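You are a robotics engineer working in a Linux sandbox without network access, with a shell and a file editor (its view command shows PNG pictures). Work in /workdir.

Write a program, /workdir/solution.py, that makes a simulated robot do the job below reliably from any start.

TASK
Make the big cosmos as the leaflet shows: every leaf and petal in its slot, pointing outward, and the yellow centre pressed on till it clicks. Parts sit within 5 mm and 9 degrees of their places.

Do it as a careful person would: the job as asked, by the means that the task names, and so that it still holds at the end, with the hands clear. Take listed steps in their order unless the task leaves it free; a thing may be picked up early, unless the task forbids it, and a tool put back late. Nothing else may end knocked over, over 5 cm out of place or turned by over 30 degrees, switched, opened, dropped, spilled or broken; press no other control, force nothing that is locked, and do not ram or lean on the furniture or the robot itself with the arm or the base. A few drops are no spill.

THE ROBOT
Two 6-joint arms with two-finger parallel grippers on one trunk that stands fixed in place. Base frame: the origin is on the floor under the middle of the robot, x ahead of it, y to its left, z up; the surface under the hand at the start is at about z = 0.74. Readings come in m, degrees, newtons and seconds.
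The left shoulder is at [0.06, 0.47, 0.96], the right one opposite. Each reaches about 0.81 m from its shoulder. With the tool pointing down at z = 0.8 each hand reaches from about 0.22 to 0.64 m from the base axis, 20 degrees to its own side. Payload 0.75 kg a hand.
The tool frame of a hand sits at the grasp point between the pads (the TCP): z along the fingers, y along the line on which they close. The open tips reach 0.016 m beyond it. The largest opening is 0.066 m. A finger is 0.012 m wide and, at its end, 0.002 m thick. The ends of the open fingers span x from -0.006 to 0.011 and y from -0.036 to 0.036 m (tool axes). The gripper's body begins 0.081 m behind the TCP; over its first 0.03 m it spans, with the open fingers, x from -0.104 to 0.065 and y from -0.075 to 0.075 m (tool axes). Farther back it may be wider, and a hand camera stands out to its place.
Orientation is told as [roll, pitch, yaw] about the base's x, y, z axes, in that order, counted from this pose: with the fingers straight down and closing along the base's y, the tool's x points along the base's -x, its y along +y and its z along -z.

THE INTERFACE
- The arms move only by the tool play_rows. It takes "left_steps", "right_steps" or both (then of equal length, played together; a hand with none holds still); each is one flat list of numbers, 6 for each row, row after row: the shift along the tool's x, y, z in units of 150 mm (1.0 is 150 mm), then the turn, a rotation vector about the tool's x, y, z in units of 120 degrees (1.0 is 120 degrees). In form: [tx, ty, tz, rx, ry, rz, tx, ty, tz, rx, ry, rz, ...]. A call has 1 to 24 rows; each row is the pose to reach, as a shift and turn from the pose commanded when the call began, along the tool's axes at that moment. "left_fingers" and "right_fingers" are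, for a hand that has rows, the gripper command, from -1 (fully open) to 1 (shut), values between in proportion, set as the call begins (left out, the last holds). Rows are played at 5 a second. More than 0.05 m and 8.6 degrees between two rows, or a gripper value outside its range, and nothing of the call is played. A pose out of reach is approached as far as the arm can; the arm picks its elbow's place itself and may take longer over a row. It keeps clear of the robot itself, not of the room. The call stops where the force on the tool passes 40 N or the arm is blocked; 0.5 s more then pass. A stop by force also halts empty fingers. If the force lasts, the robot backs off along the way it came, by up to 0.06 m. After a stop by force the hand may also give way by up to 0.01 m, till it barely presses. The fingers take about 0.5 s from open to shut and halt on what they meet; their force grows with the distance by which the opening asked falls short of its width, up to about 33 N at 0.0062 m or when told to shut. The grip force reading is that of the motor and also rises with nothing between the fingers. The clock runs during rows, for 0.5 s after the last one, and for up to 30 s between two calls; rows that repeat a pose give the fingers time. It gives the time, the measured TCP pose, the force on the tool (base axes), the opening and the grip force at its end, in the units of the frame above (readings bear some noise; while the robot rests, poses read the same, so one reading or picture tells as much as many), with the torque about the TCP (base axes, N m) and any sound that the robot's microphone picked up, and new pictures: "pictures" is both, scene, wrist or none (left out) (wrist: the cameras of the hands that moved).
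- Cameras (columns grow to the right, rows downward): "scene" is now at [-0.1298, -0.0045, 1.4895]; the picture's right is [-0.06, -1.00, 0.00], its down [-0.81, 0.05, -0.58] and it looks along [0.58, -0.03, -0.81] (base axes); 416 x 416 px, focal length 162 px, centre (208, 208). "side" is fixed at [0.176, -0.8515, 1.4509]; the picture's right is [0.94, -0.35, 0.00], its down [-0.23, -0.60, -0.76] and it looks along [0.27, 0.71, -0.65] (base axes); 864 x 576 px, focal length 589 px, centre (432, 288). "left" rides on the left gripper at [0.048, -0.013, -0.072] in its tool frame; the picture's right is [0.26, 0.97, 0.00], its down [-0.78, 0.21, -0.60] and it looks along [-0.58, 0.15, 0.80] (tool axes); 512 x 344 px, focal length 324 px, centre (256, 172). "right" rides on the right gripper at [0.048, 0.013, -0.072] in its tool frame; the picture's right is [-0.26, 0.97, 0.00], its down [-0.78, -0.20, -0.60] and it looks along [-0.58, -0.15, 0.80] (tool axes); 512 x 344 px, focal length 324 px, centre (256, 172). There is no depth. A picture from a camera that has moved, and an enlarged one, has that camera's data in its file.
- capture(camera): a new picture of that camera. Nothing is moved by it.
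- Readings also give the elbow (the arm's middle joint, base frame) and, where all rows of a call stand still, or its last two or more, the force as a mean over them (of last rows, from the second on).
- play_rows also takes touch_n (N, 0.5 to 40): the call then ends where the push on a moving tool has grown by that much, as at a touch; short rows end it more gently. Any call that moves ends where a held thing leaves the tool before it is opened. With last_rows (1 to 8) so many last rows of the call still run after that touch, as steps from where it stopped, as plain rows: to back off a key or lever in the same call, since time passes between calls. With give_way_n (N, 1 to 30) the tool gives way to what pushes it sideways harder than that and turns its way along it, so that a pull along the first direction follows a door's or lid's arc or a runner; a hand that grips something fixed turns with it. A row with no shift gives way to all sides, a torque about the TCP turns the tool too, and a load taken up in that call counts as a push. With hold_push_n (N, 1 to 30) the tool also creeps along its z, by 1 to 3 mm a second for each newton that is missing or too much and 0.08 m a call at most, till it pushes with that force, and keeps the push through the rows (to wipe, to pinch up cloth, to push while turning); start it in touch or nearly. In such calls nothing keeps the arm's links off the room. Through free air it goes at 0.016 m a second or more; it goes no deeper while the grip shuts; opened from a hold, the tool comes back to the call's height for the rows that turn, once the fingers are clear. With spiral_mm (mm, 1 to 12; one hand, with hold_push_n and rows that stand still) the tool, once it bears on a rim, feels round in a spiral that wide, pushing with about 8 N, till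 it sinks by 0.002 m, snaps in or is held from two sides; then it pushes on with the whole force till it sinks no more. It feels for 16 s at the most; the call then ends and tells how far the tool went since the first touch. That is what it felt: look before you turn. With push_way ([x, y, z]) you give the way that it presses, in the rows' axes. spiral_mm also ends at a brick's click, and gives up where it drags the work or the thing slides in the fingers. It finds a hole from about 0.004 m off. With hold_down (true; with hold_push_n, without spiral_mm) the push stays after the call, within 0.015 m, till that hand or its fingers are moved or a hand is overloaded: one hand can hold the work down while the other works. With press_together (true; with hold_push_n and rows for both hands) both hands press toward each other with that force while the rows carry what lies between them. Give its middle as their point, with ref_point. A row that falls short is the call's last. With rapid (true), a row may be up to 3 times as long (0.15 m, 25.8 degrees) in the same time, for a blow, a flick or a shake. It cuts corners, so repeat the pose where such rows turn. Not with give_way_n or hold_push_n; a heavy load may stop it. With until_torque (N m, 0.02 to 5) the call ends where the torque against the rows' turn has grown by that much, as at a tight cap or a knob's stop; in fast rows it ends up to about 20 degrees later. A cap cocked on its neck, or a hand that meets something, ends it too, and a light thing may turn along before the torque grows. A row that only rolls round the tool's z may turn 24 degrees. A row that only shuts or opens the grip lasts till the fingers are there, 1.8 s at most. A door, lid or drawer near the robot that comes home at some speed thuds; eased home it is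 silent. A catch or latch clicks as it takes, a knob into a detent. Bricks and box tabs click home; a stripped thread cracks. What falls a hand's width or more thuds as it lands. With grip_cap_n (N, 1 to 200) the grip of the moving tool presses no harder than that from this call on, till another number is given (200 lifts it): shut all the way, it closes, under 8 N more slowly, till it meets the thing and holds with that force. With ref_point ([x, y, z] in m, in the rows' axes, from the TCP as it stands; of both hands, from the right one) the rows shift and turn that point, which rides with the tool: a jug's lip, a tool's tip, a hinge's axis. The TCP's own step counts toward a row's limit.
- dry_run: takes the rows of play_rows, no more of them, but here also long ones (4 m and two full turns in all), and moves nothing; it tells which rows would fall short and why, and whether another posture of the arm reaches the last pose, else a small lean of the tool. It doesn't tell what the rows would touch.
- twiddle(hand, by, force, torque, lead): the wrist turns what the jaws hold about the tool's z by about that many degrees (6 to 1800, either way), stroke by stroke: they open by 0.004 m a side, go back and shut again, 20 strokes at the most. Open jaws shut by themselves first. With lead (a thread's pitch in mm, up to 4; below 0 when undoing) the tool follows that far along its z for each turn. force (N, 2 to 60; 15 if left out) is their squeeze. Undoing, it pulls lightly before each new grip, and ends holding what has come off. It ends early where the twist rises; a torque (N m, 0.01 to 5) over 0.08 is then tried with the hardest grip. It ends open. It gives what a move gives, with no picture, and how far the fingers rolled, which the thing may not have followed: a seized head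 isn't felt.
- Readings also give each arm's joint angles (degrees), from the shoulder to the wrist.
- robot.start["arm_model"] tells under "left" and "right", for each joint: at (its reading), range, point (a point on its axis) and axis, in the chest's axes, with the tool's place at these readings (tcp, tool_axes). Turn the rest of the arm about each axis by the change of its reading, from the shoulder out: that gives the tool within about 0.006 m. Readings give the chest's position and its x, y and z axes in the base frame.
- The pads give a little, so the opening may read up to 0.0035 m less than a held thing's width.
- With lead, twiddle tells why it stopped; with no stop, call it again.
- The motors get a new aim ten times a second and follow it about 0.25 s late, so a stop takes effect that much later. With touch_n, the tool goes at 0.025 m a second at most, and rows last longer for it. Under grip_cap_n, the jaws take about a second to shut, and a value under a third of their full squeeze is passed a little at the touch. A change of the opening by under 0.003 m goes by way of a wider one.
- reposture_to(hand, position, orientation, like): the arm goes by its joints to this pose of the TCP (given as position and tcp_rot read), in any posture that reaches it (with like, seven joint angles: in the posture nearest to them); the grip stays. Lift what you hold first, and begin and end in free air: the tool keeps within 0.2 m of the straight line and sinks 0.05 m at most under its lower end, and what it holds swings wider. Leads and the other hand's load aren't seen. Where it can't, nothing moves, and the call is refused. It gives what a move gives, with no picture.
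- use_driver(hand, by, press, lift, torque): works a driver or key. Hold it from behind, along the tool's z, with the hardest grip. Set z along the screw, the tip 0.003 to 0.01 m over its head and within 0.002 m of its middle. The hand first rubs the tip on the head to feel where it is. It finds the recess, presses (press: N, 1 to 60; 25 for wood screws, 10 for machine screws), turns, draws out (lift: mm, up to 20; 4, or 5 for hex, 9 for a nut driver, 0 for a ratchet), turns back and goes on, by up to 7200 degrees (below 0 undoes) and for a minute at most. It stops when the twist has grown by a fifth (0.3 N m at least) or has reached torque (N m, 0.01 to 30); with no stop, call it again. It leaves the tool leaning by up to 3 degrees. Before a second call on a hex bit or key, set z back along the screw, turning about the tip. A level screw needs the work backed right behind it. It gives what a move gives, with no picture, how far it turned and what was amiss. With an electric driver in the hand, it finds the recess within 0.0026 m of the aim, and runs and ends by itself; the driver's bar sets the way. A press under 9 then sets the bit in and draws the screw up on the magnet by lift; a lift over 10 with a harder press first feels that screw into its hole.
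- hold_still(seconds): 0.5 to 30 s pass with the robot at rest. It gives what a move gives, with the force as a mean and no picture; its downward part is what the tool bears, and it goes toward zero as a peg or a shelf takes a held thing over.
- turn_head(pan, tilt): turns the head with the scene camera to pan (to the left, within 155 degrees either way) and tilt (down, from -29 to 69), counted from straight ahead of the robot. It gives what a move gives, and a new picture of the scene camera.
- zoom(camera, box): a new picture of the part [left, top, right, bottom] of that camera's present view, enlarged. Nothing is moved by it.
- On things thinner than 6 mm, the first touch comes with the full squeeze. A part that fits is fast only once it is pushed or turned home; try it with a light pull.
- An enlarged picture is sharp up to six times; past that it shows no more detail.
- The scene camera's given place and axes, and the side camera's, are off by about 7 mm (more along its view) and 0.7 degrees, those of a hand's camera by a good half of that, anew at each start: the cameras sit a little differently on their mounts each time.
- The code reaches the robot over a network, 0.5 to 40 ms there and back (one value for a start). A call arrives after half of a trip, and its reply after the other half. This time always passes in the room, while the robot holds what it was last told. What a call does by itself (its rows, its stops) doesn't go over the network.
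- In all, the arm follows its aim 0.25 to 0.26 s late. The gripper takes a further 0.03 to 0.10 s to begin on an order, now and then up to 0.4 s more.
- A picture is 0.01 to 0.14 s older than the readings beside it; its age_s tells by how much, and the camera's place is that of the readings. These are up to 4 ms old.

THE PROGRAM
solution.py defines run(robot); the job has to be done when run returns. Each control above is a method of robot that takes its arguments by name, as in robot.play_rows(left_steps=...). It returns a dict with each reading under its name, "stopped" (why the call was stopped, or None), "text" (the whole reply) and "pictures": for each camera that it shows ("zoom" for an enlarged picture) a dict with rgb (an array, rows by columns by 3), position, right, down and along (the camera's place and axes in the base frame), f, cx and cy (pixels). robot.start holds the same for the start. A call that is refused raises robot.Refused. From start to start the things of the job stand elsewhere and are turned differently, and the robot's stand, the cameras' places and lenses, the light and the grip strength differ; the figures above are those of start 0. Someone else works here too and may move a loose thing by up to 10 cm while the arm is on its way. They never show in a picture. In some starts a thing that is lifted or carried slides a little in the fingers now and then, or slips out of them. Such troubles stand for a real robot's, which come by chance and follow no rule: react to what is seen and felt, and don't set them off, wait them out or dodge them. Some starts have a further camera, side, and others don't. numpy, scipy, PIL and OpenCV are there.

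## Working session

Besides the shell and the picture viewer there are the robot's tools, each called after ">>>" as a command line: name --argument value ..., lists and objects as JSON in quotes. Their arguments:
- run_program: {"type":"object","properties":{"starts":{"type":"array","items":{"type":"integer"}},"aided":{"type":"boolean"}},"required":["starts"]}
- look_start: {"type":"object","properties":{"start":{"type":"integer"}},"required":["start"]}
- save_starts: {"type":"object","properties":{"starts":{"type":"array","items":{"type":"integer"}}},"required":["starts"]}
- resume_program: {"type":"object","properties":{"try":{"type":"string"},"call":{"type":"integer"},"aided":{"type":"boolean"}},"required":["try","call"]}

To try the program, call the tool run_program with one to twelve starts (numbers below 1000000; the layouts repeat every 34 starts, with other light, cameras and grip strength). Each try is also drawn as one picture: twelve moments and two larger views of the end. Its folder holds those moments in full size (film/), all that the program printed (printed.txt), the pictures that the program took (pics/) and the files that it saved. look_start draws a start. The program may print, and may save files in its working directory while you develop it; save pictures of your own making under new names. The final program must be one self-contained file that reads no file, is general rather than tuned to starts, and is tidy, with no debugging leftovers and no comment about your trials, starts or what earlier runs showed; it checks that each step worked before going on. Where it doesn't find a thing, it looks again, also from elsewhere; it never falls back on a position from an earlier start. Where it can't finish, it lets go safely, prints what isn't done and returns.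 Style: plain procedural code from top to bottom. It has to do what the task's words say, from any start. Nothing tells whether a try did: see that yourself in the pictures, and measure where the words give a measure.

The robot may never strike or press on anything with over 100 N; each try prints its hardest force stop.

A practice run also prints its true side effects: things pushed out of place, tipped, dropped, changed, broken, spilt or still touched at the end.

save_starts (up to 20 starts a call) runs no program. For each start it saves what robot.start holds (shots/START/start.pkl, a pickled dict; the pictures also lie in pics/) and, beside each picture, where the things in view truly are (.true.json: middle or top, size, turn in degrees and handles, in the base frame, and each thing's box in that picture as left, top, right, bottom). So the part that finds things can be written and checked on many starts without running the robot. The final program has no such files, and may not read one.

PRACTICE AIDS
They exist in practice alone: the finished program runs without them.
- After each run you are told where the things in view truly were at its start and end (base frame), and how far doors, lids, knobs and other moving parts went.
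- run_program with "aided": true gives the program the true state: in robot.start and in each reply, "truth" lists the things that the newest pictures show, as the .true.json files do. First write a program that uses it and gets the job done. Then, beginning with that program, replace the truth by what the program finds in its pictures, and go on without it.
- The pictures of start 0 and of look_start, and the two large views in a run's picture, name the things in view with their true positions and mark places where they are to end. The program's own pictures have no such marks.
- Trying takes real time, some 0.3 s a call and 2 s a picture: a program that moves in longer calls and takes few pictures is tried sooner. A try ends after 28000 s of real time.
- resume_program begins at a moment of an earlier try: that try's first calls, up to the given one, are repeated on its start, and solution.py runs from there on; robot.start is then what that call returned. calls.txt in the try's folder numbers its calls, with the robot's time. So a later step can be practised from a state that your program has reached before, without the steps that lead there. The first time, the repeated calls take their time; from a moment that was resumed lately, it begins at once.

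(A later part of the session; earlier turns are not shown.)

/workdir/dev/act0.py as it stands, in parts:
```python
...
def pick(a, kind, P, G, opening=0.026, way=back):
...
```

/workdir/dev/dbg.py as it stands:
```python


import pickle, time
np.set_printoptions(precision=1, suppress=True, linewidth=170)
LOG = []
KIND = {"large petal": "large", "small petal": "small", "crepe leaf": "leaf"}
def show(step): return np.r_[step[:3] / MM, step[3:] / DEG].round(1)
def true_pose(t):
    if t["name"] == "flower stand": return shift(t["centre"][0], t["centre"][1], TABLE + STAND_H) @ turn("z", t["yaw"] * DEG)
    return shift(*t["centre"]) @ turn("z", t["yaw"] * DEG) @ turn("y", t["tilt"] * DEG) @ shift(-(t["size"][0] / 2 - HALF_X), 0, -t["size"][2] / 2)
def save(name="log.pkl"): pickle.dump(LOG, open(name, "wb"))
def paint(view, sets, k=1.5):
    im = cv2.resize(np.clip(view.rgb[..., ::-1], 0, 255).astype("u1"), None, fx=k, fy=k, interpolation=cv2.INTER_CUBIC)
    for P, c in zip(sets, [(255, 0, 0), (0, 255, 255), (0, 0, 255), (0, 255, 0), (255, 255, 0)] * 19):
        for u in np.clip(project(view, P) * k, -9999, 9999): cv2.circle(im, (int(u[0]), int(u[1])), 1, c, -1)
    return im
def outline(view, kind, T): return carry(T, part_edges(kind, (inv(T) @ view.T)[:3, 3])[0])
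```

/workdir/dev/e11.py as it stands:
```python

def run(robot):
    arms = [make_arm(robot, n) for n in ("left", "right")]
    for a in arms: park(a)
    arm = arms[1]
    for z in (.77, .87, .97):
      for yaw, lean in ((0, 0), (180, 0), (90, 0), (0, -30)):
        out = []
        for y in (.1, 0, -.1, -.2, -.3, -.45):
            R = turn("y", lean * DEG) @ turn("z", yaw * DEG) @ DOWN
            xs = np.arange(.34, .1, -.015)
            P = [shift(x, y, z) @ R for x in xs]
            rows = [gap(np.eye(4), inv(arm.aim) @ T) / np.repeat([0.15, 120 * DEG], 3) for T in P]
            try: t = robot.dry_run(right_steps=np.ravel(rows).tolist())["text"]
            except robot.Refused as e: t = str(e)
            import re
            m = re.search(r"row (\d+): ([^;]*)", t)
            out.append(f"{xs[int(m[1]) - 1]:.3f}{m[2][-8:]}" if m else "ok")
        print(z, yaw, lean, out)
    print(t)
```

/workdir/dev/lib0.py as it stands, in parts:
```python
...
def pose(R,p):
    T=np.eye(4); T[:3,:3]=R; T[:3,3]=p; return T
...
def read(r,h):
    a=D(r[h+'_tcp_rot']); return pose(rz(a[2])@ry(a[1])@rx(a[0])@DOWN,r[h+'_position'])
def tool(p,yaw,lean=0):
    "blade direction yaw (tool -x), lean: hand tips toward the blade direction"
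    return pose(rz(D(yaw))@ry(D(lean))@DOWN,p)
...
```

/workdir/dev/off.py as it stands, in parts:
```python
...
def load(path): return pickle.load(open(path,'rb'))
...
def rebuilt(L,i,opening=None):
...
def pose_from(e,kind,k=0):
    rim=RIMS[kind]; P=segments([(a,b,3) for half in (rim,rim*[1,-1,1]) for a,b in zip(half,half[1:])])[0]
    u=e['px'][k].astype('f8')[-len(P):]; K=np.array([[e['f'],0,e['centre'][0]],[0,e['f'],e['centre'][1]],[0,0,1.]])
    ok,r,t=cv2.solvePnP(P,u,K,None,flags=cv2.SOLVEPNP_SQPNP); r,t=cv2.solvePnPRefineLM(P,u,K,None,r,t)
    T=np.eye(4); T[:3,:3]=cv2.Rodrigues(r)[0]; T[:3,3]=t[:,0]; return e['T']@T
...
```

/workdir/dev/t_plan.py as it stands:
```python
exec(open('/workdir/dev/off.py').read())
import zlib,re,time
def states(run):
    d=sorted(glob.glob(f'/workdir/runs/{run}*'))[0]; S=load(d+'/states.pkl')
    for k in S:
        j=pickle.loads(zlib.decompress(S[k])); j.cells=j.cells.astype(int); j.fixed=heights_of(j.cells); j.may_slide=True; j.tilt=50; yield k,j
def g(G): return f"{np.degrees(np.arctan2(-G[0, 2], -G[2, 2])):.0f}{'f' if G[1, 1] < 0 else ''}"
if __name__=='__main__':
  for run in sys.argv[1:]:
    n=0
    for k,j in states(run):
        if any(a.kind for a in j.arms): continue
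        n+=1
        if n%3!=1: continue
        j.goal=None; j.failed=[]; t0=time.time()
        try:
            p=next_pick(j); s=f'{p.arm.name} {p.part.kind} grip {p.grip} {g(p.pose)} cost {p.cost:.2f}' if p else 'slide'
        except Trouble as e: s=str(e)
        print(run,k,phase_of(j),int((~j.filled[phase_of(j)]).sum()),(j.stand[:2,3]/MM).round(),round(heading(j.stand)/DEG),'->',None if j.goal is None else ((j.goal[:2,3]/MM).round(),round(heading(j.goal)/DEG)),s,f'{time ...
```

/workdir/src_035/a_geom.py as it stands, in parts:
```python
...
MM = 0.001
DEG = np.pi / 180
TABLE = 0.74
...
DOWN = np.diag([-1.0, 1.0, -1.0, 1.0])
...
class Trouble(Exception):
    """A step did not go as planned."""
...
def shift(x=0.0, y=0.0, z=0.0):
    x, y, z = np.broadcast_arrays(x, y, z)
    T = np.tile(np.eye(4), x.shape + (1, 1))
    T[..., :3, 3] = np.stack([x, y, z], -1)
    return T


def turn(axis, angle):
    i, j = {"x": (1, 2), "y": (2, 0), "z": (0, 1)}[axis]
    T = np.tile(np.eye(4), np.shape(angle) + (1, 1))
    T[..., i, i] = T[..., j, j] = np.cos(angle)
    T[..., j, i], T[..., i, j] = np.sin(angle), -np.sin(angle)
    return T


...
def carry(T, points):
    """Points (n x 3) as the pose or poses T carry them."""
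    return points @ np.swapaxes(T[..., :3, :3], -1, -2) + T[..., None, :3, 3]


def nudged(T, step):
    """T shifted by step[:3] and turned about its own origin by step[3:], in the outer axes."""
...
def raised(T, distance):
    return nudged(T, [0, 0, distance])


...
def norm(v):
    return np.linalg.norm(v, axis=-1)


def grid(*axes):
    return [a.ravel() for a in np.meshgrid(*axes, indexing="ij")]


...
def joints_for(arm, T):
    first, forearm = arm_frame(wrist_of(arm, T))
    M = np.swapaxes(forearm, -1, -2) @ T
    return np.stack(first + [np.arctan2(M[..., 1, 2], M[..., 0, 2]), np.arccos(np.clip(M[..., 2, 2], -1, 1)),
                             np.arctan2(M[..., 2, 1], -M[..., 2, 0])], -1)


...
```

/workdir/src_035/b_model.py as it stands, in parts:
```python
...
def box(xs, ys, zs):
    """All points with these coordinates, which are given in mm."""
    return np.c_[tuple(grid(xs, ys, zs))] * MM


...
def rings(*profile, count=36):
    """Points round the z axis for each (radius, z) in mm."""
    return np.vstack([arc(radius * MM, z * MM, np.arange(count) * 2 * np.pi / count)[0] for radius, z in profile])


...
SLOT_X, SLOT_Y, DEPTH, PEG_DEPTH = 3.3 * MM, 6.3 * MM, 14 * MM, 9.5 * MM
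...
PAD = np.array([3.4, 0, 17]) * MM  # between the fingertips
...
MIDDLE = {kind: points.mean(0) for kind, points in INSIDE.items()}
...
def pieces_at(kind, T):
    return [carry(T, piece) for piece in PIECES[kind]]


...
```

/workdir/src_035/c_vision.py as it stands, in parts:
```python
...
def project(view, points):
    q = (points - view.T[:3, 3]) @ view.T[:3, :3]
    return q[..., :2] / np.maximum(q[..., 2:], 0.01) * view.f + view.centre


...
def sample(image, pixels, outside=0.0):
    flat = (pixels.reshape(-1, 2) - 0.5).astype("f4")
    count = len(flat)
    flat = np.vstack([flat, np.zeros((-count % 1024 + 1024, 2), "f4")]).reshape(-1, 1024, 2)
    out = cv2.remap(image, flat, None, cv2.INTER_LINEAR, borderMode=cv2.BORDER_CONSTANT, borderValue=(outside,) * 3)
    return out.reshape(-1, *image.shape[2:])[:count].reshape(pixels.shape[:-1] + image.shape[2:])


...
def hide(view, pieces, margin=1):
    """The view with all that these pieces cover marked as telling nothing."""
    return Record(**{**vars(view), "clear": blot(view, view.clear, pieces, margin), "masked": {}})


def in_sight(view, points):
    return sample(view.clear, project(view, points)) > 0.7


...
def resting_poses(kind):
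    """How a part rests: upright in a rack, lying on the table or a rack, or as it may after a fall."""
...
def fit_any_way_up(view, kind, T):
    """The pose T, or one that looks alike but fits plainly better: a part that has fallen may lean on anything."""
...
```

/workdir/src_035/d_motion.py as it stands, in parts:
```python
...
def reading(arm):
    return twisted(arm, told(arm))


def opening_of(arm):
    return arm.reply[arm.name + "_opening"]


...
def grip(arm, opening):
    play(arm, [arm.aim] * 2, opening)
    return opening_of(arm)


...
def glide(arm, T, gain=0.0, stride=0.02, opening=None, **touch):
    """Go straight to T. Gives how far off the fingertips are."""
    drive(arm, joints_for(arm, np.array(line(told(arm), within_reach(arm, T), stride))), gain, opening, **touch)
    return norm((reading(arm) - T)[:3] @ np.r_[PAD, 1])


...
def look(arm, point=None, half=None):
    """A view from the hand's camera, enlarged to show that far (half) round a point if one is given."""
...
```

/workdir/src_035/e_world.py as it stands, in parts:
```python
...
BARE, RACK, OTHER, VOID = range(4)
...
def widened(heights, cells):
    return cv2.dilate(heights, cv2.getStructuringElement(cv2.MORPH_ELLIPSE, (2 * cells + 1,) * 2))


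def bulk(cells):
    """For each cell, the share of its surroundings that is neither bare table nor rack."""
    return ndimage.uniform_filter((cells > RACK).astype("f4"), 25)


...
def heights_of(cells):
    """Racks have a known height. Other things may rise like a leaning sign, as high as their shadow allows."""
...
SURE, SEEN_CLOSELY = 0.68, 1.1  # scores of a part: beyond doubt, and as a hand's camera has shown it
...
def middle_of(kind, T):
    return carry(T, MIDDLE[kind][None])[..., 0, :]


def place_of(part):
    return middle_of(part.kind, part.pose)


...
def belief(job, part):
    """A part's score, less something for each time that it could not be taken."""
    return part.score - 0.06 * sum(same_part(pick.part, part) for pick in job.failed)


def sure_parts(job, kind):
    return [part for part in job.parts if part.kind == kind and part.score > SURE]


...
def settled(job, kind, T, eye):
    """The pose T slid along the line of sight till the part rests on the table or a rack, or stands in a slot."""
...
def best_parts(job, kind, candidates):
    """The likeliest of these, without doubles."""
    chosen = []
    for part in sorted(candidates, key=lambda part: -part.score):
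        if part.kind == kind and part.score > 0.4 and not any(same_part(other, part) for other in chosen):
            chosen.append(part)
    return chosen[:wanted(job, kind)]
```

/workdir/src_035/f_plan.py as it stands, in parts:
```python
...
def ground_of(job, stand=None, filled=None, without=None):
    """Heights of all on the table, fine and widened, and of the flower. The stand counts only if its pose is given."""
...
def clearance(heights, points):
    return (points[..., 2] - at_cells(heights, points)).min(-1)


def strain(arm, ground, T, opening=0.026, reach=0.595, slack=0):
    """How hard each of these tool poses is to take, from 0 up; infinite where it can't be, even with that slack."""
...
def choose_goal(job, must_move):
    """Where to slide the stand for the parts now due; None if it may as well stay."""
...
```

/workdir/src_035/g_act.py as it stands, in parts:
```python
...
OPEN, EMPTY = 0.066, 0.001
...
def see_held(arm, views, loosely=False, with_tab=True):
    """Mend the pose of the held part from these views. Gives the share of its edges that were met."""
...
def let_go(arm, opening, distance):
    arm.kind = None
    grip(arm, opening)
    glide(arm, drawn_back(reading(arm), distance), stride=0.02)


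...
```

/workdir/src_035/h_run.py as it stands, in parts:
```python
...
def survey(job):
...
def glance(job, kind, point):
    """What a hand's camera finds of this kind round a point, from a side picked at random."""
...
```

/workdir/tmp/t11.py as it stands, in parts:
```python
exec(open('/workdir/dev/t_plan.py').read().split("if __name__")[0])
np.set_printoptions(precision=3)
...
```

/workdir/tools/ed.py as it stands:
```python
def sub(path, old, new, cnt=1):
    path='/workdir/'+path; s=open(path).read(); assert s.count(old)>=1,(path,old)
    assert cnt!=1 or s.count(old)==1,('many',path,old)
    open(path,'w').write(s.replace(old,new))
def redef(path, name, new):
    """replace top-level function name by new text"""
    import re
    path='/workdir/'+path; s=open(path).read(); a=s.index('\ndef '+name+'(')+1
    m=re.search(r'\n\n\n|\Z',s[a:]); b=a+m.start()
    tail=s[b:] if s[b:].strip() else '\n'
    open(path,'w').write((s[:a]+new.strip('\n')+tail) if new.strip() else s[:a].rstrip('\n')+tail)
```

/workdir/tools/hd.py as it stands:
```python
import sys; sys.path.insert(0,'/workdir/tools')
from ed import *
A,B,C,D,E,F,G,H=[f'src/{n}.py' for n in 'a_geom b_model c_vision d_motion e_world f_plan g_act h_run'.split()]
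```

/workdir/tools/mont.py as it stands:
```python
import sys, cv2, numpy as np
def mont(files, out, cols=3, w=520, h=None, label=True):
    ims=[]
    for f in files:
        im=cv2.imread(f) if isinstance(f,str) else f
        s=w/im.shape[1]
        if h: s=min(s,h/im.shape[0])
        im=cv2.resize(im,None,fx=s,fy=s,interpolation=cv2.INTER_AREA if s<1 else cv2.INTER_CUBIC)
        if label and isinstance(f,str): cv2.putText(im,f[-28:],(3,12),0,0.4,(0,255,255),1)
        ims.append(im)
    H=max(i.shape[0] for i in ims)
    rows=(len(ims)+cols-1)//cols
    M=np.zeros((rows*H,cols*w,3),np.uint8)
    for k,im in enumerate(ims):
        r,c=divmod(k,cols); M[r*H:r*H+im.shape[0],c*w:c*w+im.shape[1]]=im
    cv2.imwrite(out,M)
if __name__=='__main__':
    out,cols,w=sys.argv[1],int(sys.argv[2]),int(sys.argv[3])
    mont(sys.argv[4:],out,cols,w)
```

```bash
cd /workdir; grep -B4 'held thing left' runs/035_start22/dev.txt | cut -c1-600; echo; grep -E 'leaf|SET|SLIDE' runs/035_start21/dev.txt | sed -n 4,26p | sed -E 's/fol #[0-9]+ [0-9.]+ \[[^]]*\] //g' | cut -c1-330
```

```text
    PUSH from [0.7 1.  9.1]  sunk [-0.7  0.1 -1.5] 3x held #112 0.6  d [ 0.1  0.1 -0.1  0.2]  => True [  0.8   0.3 -15.6]  stand #113 0.77 [ 0.1  0.4 -0.1 -0.2]  SEAT #114 [0.93, 0.3, 0.35, 0.38] proud -0.1   @403
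[1140s/714] TAKE left large [304. 231.] up[-2  3 99] grip6 -24[-2.  0. 20.] askew0 cost0.20 w0.300 see #115 [0.91, 0.75] [-5. -3.  4. -3.  1. -0.] fol #116 0.97 [-2.  1. -1.  1.  1.  0.] fol #117 0.99 [ 0. -0. -0. -0. -0.  0.] at [-0.1  0.3 -0.6] shut11.1 held #118 0.85 -26[-1.1 -0.  20.2] d [ 1.2  0.1 -0.9  1.8]    @416
[1168s/737] INSERT large 6 w0.589 held #119 0.52  d [ 4.2 -0.  -1.4 -0.2]  stand #120 0.85 [ 0.2  0.3 -0.1 -0.1] tw[0.4 0.6 3.3] held #121 0.78  d [-13.4   1.7   1.  -44.8]  stand #123 0.58 [ 0.8 -0.5 -0.2  0.2]  
[1192s/750] SET DOWN risk0.0 
  !! the left arm was stopped: stopped in row 24 (left hand): the held thing left the tool; the commanded pose is now the measured one [0.91, 0.75] {'stand': 0.58, 'part': 0.44, 'track': 1.92} #124

[277s/153] INSERT leaf 0 w0.456 held #16 0.85  d [-0.2  0.1 -0.  -0.3]  stand #17 0.95 [-5.4 -4.6 -0.6  0. ] tw[-2.6 -0.1  1.2] held #18 0.9  d [ 0.1  0.  -0.2 -0. ]  stand #20 0.87 [ 1.2 -0.9  1.3  0. ]  held #21 0.83  d [0.1 0.  0.1 0.2]  stand #22 0.79 [ 0.2  0.7 -0.5  0. ]  
[319s/176] SLIDE to [466. -95.] -92 stand #28 0.88 [ 1.9  3.   1.3 -0.3] tw[-2.9 -0.1  1.3] stand #29 0.93 [-0.8 -0.5 -2.4  0.1] tw[-3.   0.   1.3] at [-1.4 -0.4 -0. ] shut15.5 
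[411s/243] SET DOWN risk0.0 held #35 0.84  d [ 0.4 -0.  -0.7  0.4]  [350. 375. 742.] -60  @139
[477s/284] SET DOWN risk0.0 held #41 1.0  d [-0. -0.  0. -0.]  [350. 400. 741.] 60  @164
[496s/299] SLIDE to [399.  -4.] -119 stand #42 0.97 [-3.2 -2.8 -2.5 -0.1] tw[-2.6  0.   1.2] stand #43 0.93 [-0.3  1.9  3.8 -0. ] tw[-2.4 -0.3  1.1] at [-0.5  1.4  0.2] shut15.8 
[568s/335] SLIDE to [444. -22.] -53 stand #45 0.99 [ 1.2  4.4 -1.3  0. ] tw[ 1.4 -0.6  2.2] stand #46 0.91 [-0.2 -1.4  4.   0.3] tw[1.6 0.5 1.6] at [-0.5 -0.7  0.5] shut15.8 
[644s/384] TAKE right leaf [640. -73.] up[-56  -1  82] grip14 -78[ 2.5  0.  18.4] askew38 cost3.60 w0.572 see #48 [1.02, 0.32] [ 0. -1. -0.  1.  0.  0.] at [0.6 1.5 2.9] shut5.1 held #51 0.59 -21[-4.7  9.8 23.2] d [-15.2  -3.5  24.8 -38.3]    @224
[679s/417] SET DOWN risk0.0 held #52 0.6  d [-1.2 -0.5  3.4 -0.7]  [ 425. -175.  742.] 150  @232
[705s/434] TAKE left leaf [ 425. -175.] up[-55   0  82] grip60 20f[33.  0. 37.] askew0 cost0.52 w0.567 see #53 [0.92] [  4.   7.  -4. -35.  22.  -9.]   @237
[719s/450] TAKE right leaf [ 413. -191.] up[-43  66  60] grip49 -111f[32.9  3.4 43.7] askew10 cost5.49 w0.367 see #54 [0.99] [-1.  6. -1. -0.  2. -1.] at [-0.2 -1.1 -0.3] shut2.3 held #57 0.97 -105f[32.1  0.7 43.5] d [ 1.1 -0.7  1.6  2.8]    @251
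[749s/477] SET DOWN risk1.2 held #58 0.93  d [ 0.2  0.3 -0.1  0.6]  [ 525. -500.  742.] 150
[787s/499] TAKE right leaf [ 507. -476.] up[-44  66  59] grip8 -34[-1.5  0.  20. ] askew0 cost2.57 w0.504 see #60 [1.02] [-2. -4. -4.  0.  1. -0.] 
[841s/537] TAKE right leaf [ 507. -477.] up[-45  66  59] grip9 -34f[-1.5  0.  20. ] askew0 cost3.00 w0.508 see #65 [1.02] [ 3.  3.  3.  0.  1. -0.] at [ 1.1 -0.1  0.4] shut11.0 held #69 0.88 -34f[-0.   0.7 19.6] d [ 0.   1.7 -0.7 -0.1]    @300
[869s/565] SET DOWN risk0.0 held #70 0.85  d [0.2 0.2 0.3 0.6]  [ 425. -475.  742.] -90  @309
[895s/582] TAKE right leaf [ 425. -475.] up[-55   0  82] grip60 20f[33.  0. 37.] askew0 cost1.88 w0.436 see #71 [0.9] [ 4.  3.  2.  1.  0. -1.] at [ 0.3 -0.3  0.1] shut39.6 held #75 0.85 20f[32.7  0.6 35.8] d [ 0.1  1.1 -0.8  0.4]    @323
[921s/601] SET DOWN risk0.0 held #76 0.85  d [-0.2 -0.3  0.  -0.2]  [ 425. -475.  742.] -90  @331
[939s/614] TAKE right leaf [ 425. -475.] up[-55   0  82] grip60 20f[33.  0. 37.] askew0 cost1.88 w0.436 see #77 [1.01] [-4.  3. -1.  1.  1. -0.] at [-0.3 -0.3  0.1] shut39.3 held #81 0.8 20f[32.8  0.3 36.6] d [-0.   0.4 -0.1  0. ]    @345
[963s/633] SET DOWN risk0.0 held #82 0.8  d [0.4 0.2 0.  0.2]  [ 425. -175.  742.] 150  @354
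[991s/652] SLIDE to [ 534. -132.] -45 stand #83 0.9 [-7.8 -0.8  3.6 -0.1] tw[-2.7 -0.2  1.1] stand #84 0.91 [-1.2 -3.2 -6.4  0.4] tw[-2.8 -0.2  1.1] at [-0.4 -1.4 -1.9] shut15.6 
[1056s/684] TAKE right leaf [ 430. -161.] up[-46   1  88] grip58 5f[33.  0. 37.] askew0 cost0.12 w0.454 see #86 [0.93] [-5. -4. -2. -3. -5. -2.] at [-0.8 -0.8 -0.8] shut39.3 held #90 0.89 6f[33.7  0.7 36.7] d [-1.   0.3 -0.4  0.6]    @392
[1088s/718] INSERT leaf 1 w0.536 held #91 0.85  d [-0.2 -0.   0.  -0.2]  stand #92 0.97 [-6.3  1.9  4.4  0.1] tw[-2.7 -0.   1.2] held #93 0.91  d [ 0.1 -0.1  0.1  0.1]  stand #95 0.87 [ 0.6 -0.6 -0.1 -0. ]  held #96 0.91  d [-0.  0. -0. -0.]  stand #97 0.8 [ 0.7  0.4 -0.7 -0.1]  
[1126s/740] SET DOWN risk0.0 held #106 0.9  d [-0.7  0.1 -0.6 -1.1]  [350. -25. 742.] -90  @428
[1148s/758] TAKE right leaf [350. -25.] up[-55   0  82] grip58 5f[33.  0. 37.] askew0 cost0.13 w0.393 see #107 [0.99] [4. 1. 5. 1. 0. 1.] at [ 0.3 -0.5  0.4] shut39.5 held #110 0.89 5f[33.4  0.3 36.2] d [-0.3  0.4  0.   0.4]    @443
```

```bash
cd /workdir; cp tools/hd.py tmp/e10.py; cat >> tmp/e10.py <<'EOF'

redef(F, 'viewing_pose', '''
def viewing_pose(job, arm, point, like, distance):
    """A tool pose, turned much like the given one, from which the hand's camera sees the point between the fingers."""
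    about, lean, aside = grid(np.arange(0, 360, 15), (-35, -20, -5, 10, 25), (15, 0, -20))
    poses, rays = turn("z", about * DEG) @ turn("y", lean * DEG) @ DOWN, PAD - arm.mount[:3, 3]
    rays = (poses[:, :3, :3] @ (rays + np.outer(aside, [MM, 0, 0]))[..., None])[..., 0]
    rays /= norm(rays)[:, None]
    poses[:, :3, 3] = point - distance * rays - poses[:, :3, :3] @ arm.mount[:3, 3]
    ground = ground_of(job, job.stand)
    sight = clearance(ground.wide, point - rays[:, None] * np.linspace(0.07, distance, 15)[:, None])
    costs = (strain(arm, ground, raised(poses, -0.015), 0.066) + 1.5 * rays[:, 2] + 2 * (sight < 0)
             + 0.2 * norm(joints_for(arm, poses)[:, 3:] - joints_for(arm, like)[3:]) + abs(aside) / 200)
    if np.isfinite(costs.min()):
        return poses[costs.argmin()]
    if distance > 0.5:
        raise Trouble("there is no place to look from")
    return viewing_pose(job, arm, point, like, distance + 0.05)
''')
sub(F, '''    if part.kind == "centre":
        yaw = roll = np.zeros(1)
    elif part.pose[2, 2] > np.cos(10 * DEG):
        yaw, roll = grid((0, -8, 8), (0,))
''', '''    if part.kind == "centre":
        yaw = roll = np.zeros(1)
    elif in_rack(part):
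        yaw, roll = grid((0, -4, 4, -8, 8), (0,))
''')
sub(F, '''    cost = grips.cost * (1 + askew / 15) + askew / 100 + (askew / 40) ** 2
''', '''    cost = grips.cost * (1 + askew / 15) + askew / 100 + (askew / (4 if in_rack(part) else 40)) ** 2
''')
sub(F, '''def pick_options(job, part, ground):
''', '''def in_rack(part):
    """Whether a part stands in a slot, where a grip that is askew would jam it."""
    return part.kind != "centre" and part.pose[2, 2] > np.cos(10 * DEG)


def pick_options(job, part, ground):
''')
sub(F, '''def failures(job, part):
''', '''def within_grasp(job, part):
    """Whether a part could be taken if the stand and the other parts were not there."""
    ground = Record(fine=job.fixed, wide=widened(job.fixed, 3), flower=0 * job.fixed)
    return np.isfinite(pick_options(job, part, ground)[2].min())


def failures(job, part):
''')
sub(E, '''        cells = np.where(seen | (before == OTHER) & (bulk(before) < 0.3), cells, before)
''', '''        cells = np.where(np.where(before == OTHER, bulk(before) > np.where(seen, 0.6, 0.3), ~seen), before, cells)
''')
sub(G, '''def take(job, pick):
''', '''def rack_came_along(view, T):
    """Whether a part that was lifted from the pose T has left no dark slot behind, though its place is in sight."""
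    def light(points):
        return sample(view.light, project(view, carry(mouths, points))).mean(1)

    mouth, hole = T @ shift(0, 0, DEPTH), box((-1.5, 1.5), (-4, 0, 4), (0,))
    mouths, rims = nudged(mouth, box(range(-8, 9), range(-8, 9), (0,))), box((-7,), (-4, 0, 4), (0,))
    around = np.min([light(rims), *(light(box((-2, 2), (y,), (0,))) for y in (-10, 10))], 0)
    return in_sight(view, carry(mouth, np.vstack([hole, 2 * rims]))).all() and max(around - light(hole)) < 0.28


def take(job, pick):
''')
sub(G, '''    glide(arm, raised(reading(arm), 0.045), stride=0.012)
    if see_held(arm, [look(arm)], loosely=True) < 0.4 or opening_of(arm) < EMPTY:
        raise Trouble(f"the {kind} part is not in the hand as it should be")
''', '''    gripped = reading(arm)
    glide(arm, raised(gripped, 0.045), stride=0.012)
    view = look(arm)
    met = see_held(arm, [view], loosely=True)
    if in_rack(part) and opening_of(arm) > EMPTY and rack_came_along(hide(view, pieces_at(kind, view.tool @ held)), T):
        glide(arm, gripped, stride=0.006, touch_n=20)
        let_go(arm, pick.opening, 0.03)
        raise Trouble(f"the {kind} part is jammed in its rack")
    if met < 0.4 or opening_of(arm) < EMPTY:
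        raise Trouble(f"the {kind} part is not in the hand as it should be")
''')
EOF
python tmp/e10.py; awk 'length>120' src/*.py
cat > tmp/t12.py <<'EOF'
exec(open('/workdir/dev/t_plan.py').read().split("if __name__")[0])
k,j=next(states('035_start27')); j.failed=[]
j.cells[:]=BARE; j.fixed=heights_of(j.cells)
R=np.random.default_rng(1)
for kind in ('leaf','large','small'):
  rest=resting_poses(kind)
  for name,i in (('lying',1),('keel',5),('side',7),('back',9)):
    s=''
    for x in (.4,.45,.5,.55,.6,.65,.7):
      for y in (0,.1,.2,.35):
        ok=[]
        for a in range(0,360,45):
            T=turn('z',a*DEG)@rest[i]; T=nudged(T,np.r_[[x,y]-middle_of(kind,T)[:2],0])
            ok.append(within_grasp(j,Record(kind=kind,pose=T,score=1)))
        s+=str(8-sum(ok)).replace('0','.')
      s+=' '
    print(kind.ljust(6),name.ljust(6),s,flush=True)
EOF
time python tmp/t12.py
```

```text
leaf   lying  .... .... .... .... 1... 3... 84.. 
leaf   keel   .... .... .... .... .... 3... 84.. 
leaf   side   .... .... .... .... 11.. 72.. 8421 
leaf   back   .... .... .... .... 1... 32.. 842. 
large  lying  .... .... .... 1... 1... 33.. 842. 
large  keel   .... .... .... .... .... 11.. 72.. 
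large  side   .... .... .... .... 1... 33.. 8421 
large  back   .... .... .... .... 1... 32.. 842. 
small  lying  .... .... .... .... 1... 31.. 85.. 
small  keel   .... .... .... .... .... 3... 82.. 
small  side   .... .... .... .... 1... 72.. 862. 
small  back   .... .... .... .... 1... 32.. 842. 
real	0m30.894s
user	0m30.752s
sys	0m0.153s
```

```bash
cd /workdir; cp tools/hd.py tmp/e11.py; cat >> tmp/e11.py <<'EOF'

redef(F, 'within_grasp', '''
def one_within_grasp(job, kind):
    """Whether a part of this kind could be taken if the stand and the other parts were not there."""
    ground = Record(fine=job.fixed, wide=widened(job.fixed, 3), flower=0 * job.fixed)
    return any(np.isfinite(pick_options(job, part, ground)[2].min()) for part in sure_parts(job, kind))
''')
redef(H, 'search', '''
def search(job, kind):
    """Look again for a part that is missing or seems beyond reach: from the head, then with the hands."""
    survey(job)
    if one_within_grasp(job, kind):
        return
    hints = sorted([part for part in job.hints + job.parts if part.kind == kind], key=lambda part: -part.score)
    places = [*carry(shift(*job.stand[:3, 3]), rings((90, -115), count=4)),
              *box((380, 560), range(-500, 501, 200), (TABLE / MM,))]
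    points = [*map(place_of, hints), np.r_[job.left_at, TABLE],
              *sorted(places, key=lambda place: norm(place[:2] - job.left_at))]
    best = None
    while points and (best is None or belief(job, best) < SURE):
        point = points.pop(0)
        for part in glance(job, kind, point):
            if belief(job, part) > (0.5 if best is None else belief(job, best)):
                best, points = part, [place_of(part)] + points
    if best is None:
        job.dead_ends.append(job.stand)
        job.goal = choose_goal(job, True)
        raise Trouble(f"a {kind} part is nowhere to be seen")
    best.score, job.stale = SEEN_CLOSELY, True
    job.parts = [part for part in job.parts if part.kind != kind] + best_parts(job, kind, [best] + job.parts)
    if not one_within_grasp(job, kind):
        job.dead_ends.append(job.stand)
        raise Trouble(f"a {kind} part lies beyond reach")
''')
sub(H, "    if job.goal is None and not sure_parts(job, kind):", "    if job.goal is None and not one_within_grasp(job, kind):")
sub(H, '''    return [Record(kind=kind, pose=settled(job, kind, T, view.T[:3, 3]),
''', '''    return [Record(kind=kind, pose=settled(job, kind, fit_any_way_up(view, kind, T), view.T[:3, 3]),
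''')
sub(C, '''    eye, pivot = view.T[:3, 3], shift(*MIDDLE[kind])
    T, met = fit_part''', '''    if kind == "centre":
        return T
    eye, pivot = view.T[:3, 3], shift(*MIDDLE[kind])
    T, met = fit_part''')
sub(G, '''    T = max(found, key=rating)[0]
    T = nudged(part.pose, (T - part.pose)[:3, 3]) if kind == "centre" else fit_any_way_up(view, kind, T)
    return nudged(T, arm.offset)
''', '''    T = fit_any_way_up(view, kind, max(found, key=rating)[0])
    return nudged(shift(*T[:3, 3] - part.pose[:3, 3]) @ part.pose if kind == "centre" else T, arm.offset)
''')
EOF
python tmp/e11.py; awk 'length>120' src/*.py
cat > tmp/t13.py <<'EOF'
exec(open('/workdir/dev/off.py').read())
import re
n=0
for d in sorted(glob.glob('/workdir/runs/02[6-8]*')+glob.glob('/workdir/runs/03[15]*')):
    if not glob.glob(d+'/log.pkl'): continue
    t=open(d+'/dev.txt').read(); L=None
    for s in re.split(r'\n(?=\[\d+s/)',t):
        m=re.search(r'TAKE (\w+) (\w+) \[.*?\] up\[(.*?)\] grip(\d+) (\S+?)\[.*?askew(\d+).*?shut([\d.]+) .*?held #(\d+) ([\d.]+) .*? d \[(.*?)\]',s,re.S)
        if not m: continue
        up=[int(x) for x in re.findall(r'-?\d+',m[3])]
        if up[2]<98 or m[2]=='centre': continue
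        L=L or load(d+'/log.pkl'); i=int(m[8]); kind=m[2]; n+=1
        B=rebuilt(L,i); T=pose_from(L[i-1],kind)
        if rack_came_along(hide(B,pieces_at(kind,B.tool@L[i]['prior'])),T): print(d[-12:],i,kind,m[5],m[6],L[i]['opening'])
print(n)
EOF
python tmp/t13.py
```

```text
/026_start10 62 large -14 8 0.011
/035_start24 87 large -14 8 0.0114
/035_start31 67 large -0 8 0.0118
242
```

```bash
cd /workdir; ls; wc -l src/*.py; cat mk.sh; cat tmp/t13.py; grep -n "def rack_came_along" -A32 src/*.py
```

```text
__pycache__
dev
mk.sh
pics
runs
shots
solution.py
src
src_025
src_026
src_027
src_028
src_031
src_035
src_before_ctx
start0
tmp
tools
   130 src/a_geom.py
   169 src/b_model.py
   397 src/c_vision.py
   196 src/d_motion.py
   188 src/e_world.py
   475 src/f_plan.py
   414 src/g_act.py
   125 src/h_run.py
  2094 total
#!/bin/bash
# usage: mk.sh experiment.py : builds solution.py from src + debug helpers + experiment
cd /workdir; cat src/*.py dev/dbg.py "$@" > solution.py; python -m py_compile solution.py
exec(open('/workdir/dev/off.py').read())
import re
n=0
for d in sorted(glob.glob('/workdir/runs/02[6-8]*')+glob.glob('/workdir/runs/03[15]*')):
    if not glob.glob(d+'/log.pkl'): continue
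    t=open(d+'/dev.txt').read(); L=None
    for s in re.split(r'\n(?=\[\d+s/)',t):
        m=re.search(r'TAKE (\w+) (\w+) \[.*?\] up\[(.*?)\] grip(\d+) (\S+?)\[.*?askew(\d+).*?shut([\d.]+) .*?held #(\d+) ([\d.]+) .*? d \[(.*?)\]',s,re.S)
        if not m: continue
        up=[int(x) for x in re.findall(r'-?\d+',m[3])]
        if up[2]<98 or m[2]=='centre': continue
        L=L or load(d+'/log.pkl'); i=int(m[8]); kind=m[2]; n+=1
        B=rebuilt(L,i); T=pose_from(L[i-1],kind)
        if rack_came_along(hide(B,pieces_at(kind,B.tool@L[i]['prior'])),T): print(d[-12:],i,kind,m[5],m[6],L[i]['opening'])
print(n)
src/g_act.py:149:def rack_came_along(view, T):
src/g_act.py-150-    """Whether a part that was lifted from the pose T has left no dark slot behind, though its place is in sight."""
src/g_act.py-151-    def light(points):
src/g_act.py-152-        return sample(view.light, project(view, carry(mouths, points))).mean(1)
src/g_act.py-153-
src/g_act.py-154-    mouth, hole = T @ shift(0, 0, DEPTH), box((-1.5, 1.5), (-4, 0, 4), (0,))
src/g_act.py-155-    mouths, rims = nudged(mouth, box(range(-8, 9), range(-8, 9), (0,))), box((-7,), (-4, 0, 4), (0,))
src/g_act.py-156-    around = np.min([light(rims), *(light(box((-2, 2), (y,), (0,))) for y in (-10, 10))], 0)
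src/g_act.py-157-    return in_sight(view, carry(mouth, np.vstack([hole, 2 * rims]))).all() and max(around - light(hole)) < 0.28
src/g_act.py-158-
src/g_act.py-159-
src/g_act.py-160-def take(job, pick):
src/g_act.py-161-    """Look at a part and pick it up, unless it turns out to lie otherwise than the grip was chosen for."""
src/g_act.py-162-    arm, part, kind = pick.arm, pick.part, pick.part.kind
src/g_act.py-163-    use(job, arm)
src/g_act.py-164-    if not arm.tuned and norm((job.stand[:3, 3] - arm.shoulder)[:2]) < 0.68:
src/g_act.py-165-        visit_stand(job, arm, reading(arm))
src/g_act.py-166-    job.failed.append(pick)
src/g_act.py-167-    view_from = viewing_pose(job, arm, place_of(part), part.pose @ pick.pose, 0.2)
src/g_act.py-168-    travel(arm, nudged(view_from, arm.offset), opening=OPEN)
src/g_act.py-169-    first = hide(look(arm), stand_pieces(nudged(job.stand, arm.offset), job.filled), 4)
src/g_act.py-170-    T = see_part(job, arm, first, part)
src/g_act.py-171-    if lies_otherwise(job, part, T):
src/g_act.py-172-        return
src/g_act.py-173-    travel(arm, drawn_back(T @ pick.pose, 0.035), height_near(job, place_of(part)))
src/g_act.py-174-    for _ in range(3):
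src/g_act.py-175-        before, T = T, follow_part(arm, first, kind, T, 6, 3)
src/g_act.py-176-        if lies_otherwise(job, part, T):
src/g_act.py-177-            return
src/g_act.py-178-        if norm((T - before)[:3] @ pick.pose @ np.r_[PAD, 1]) < 0.007:
src/g_act.py-179-            break
src/g_act.py-180-        glide(arm, drawn_back(T @ pick.pose, 0.03), GAIN)
src/g_act.py-181-    glide(arm, drawn_back(T @ pick.pose, 0.016), GAIN, opening=max(pick.opening, 0.04))
```

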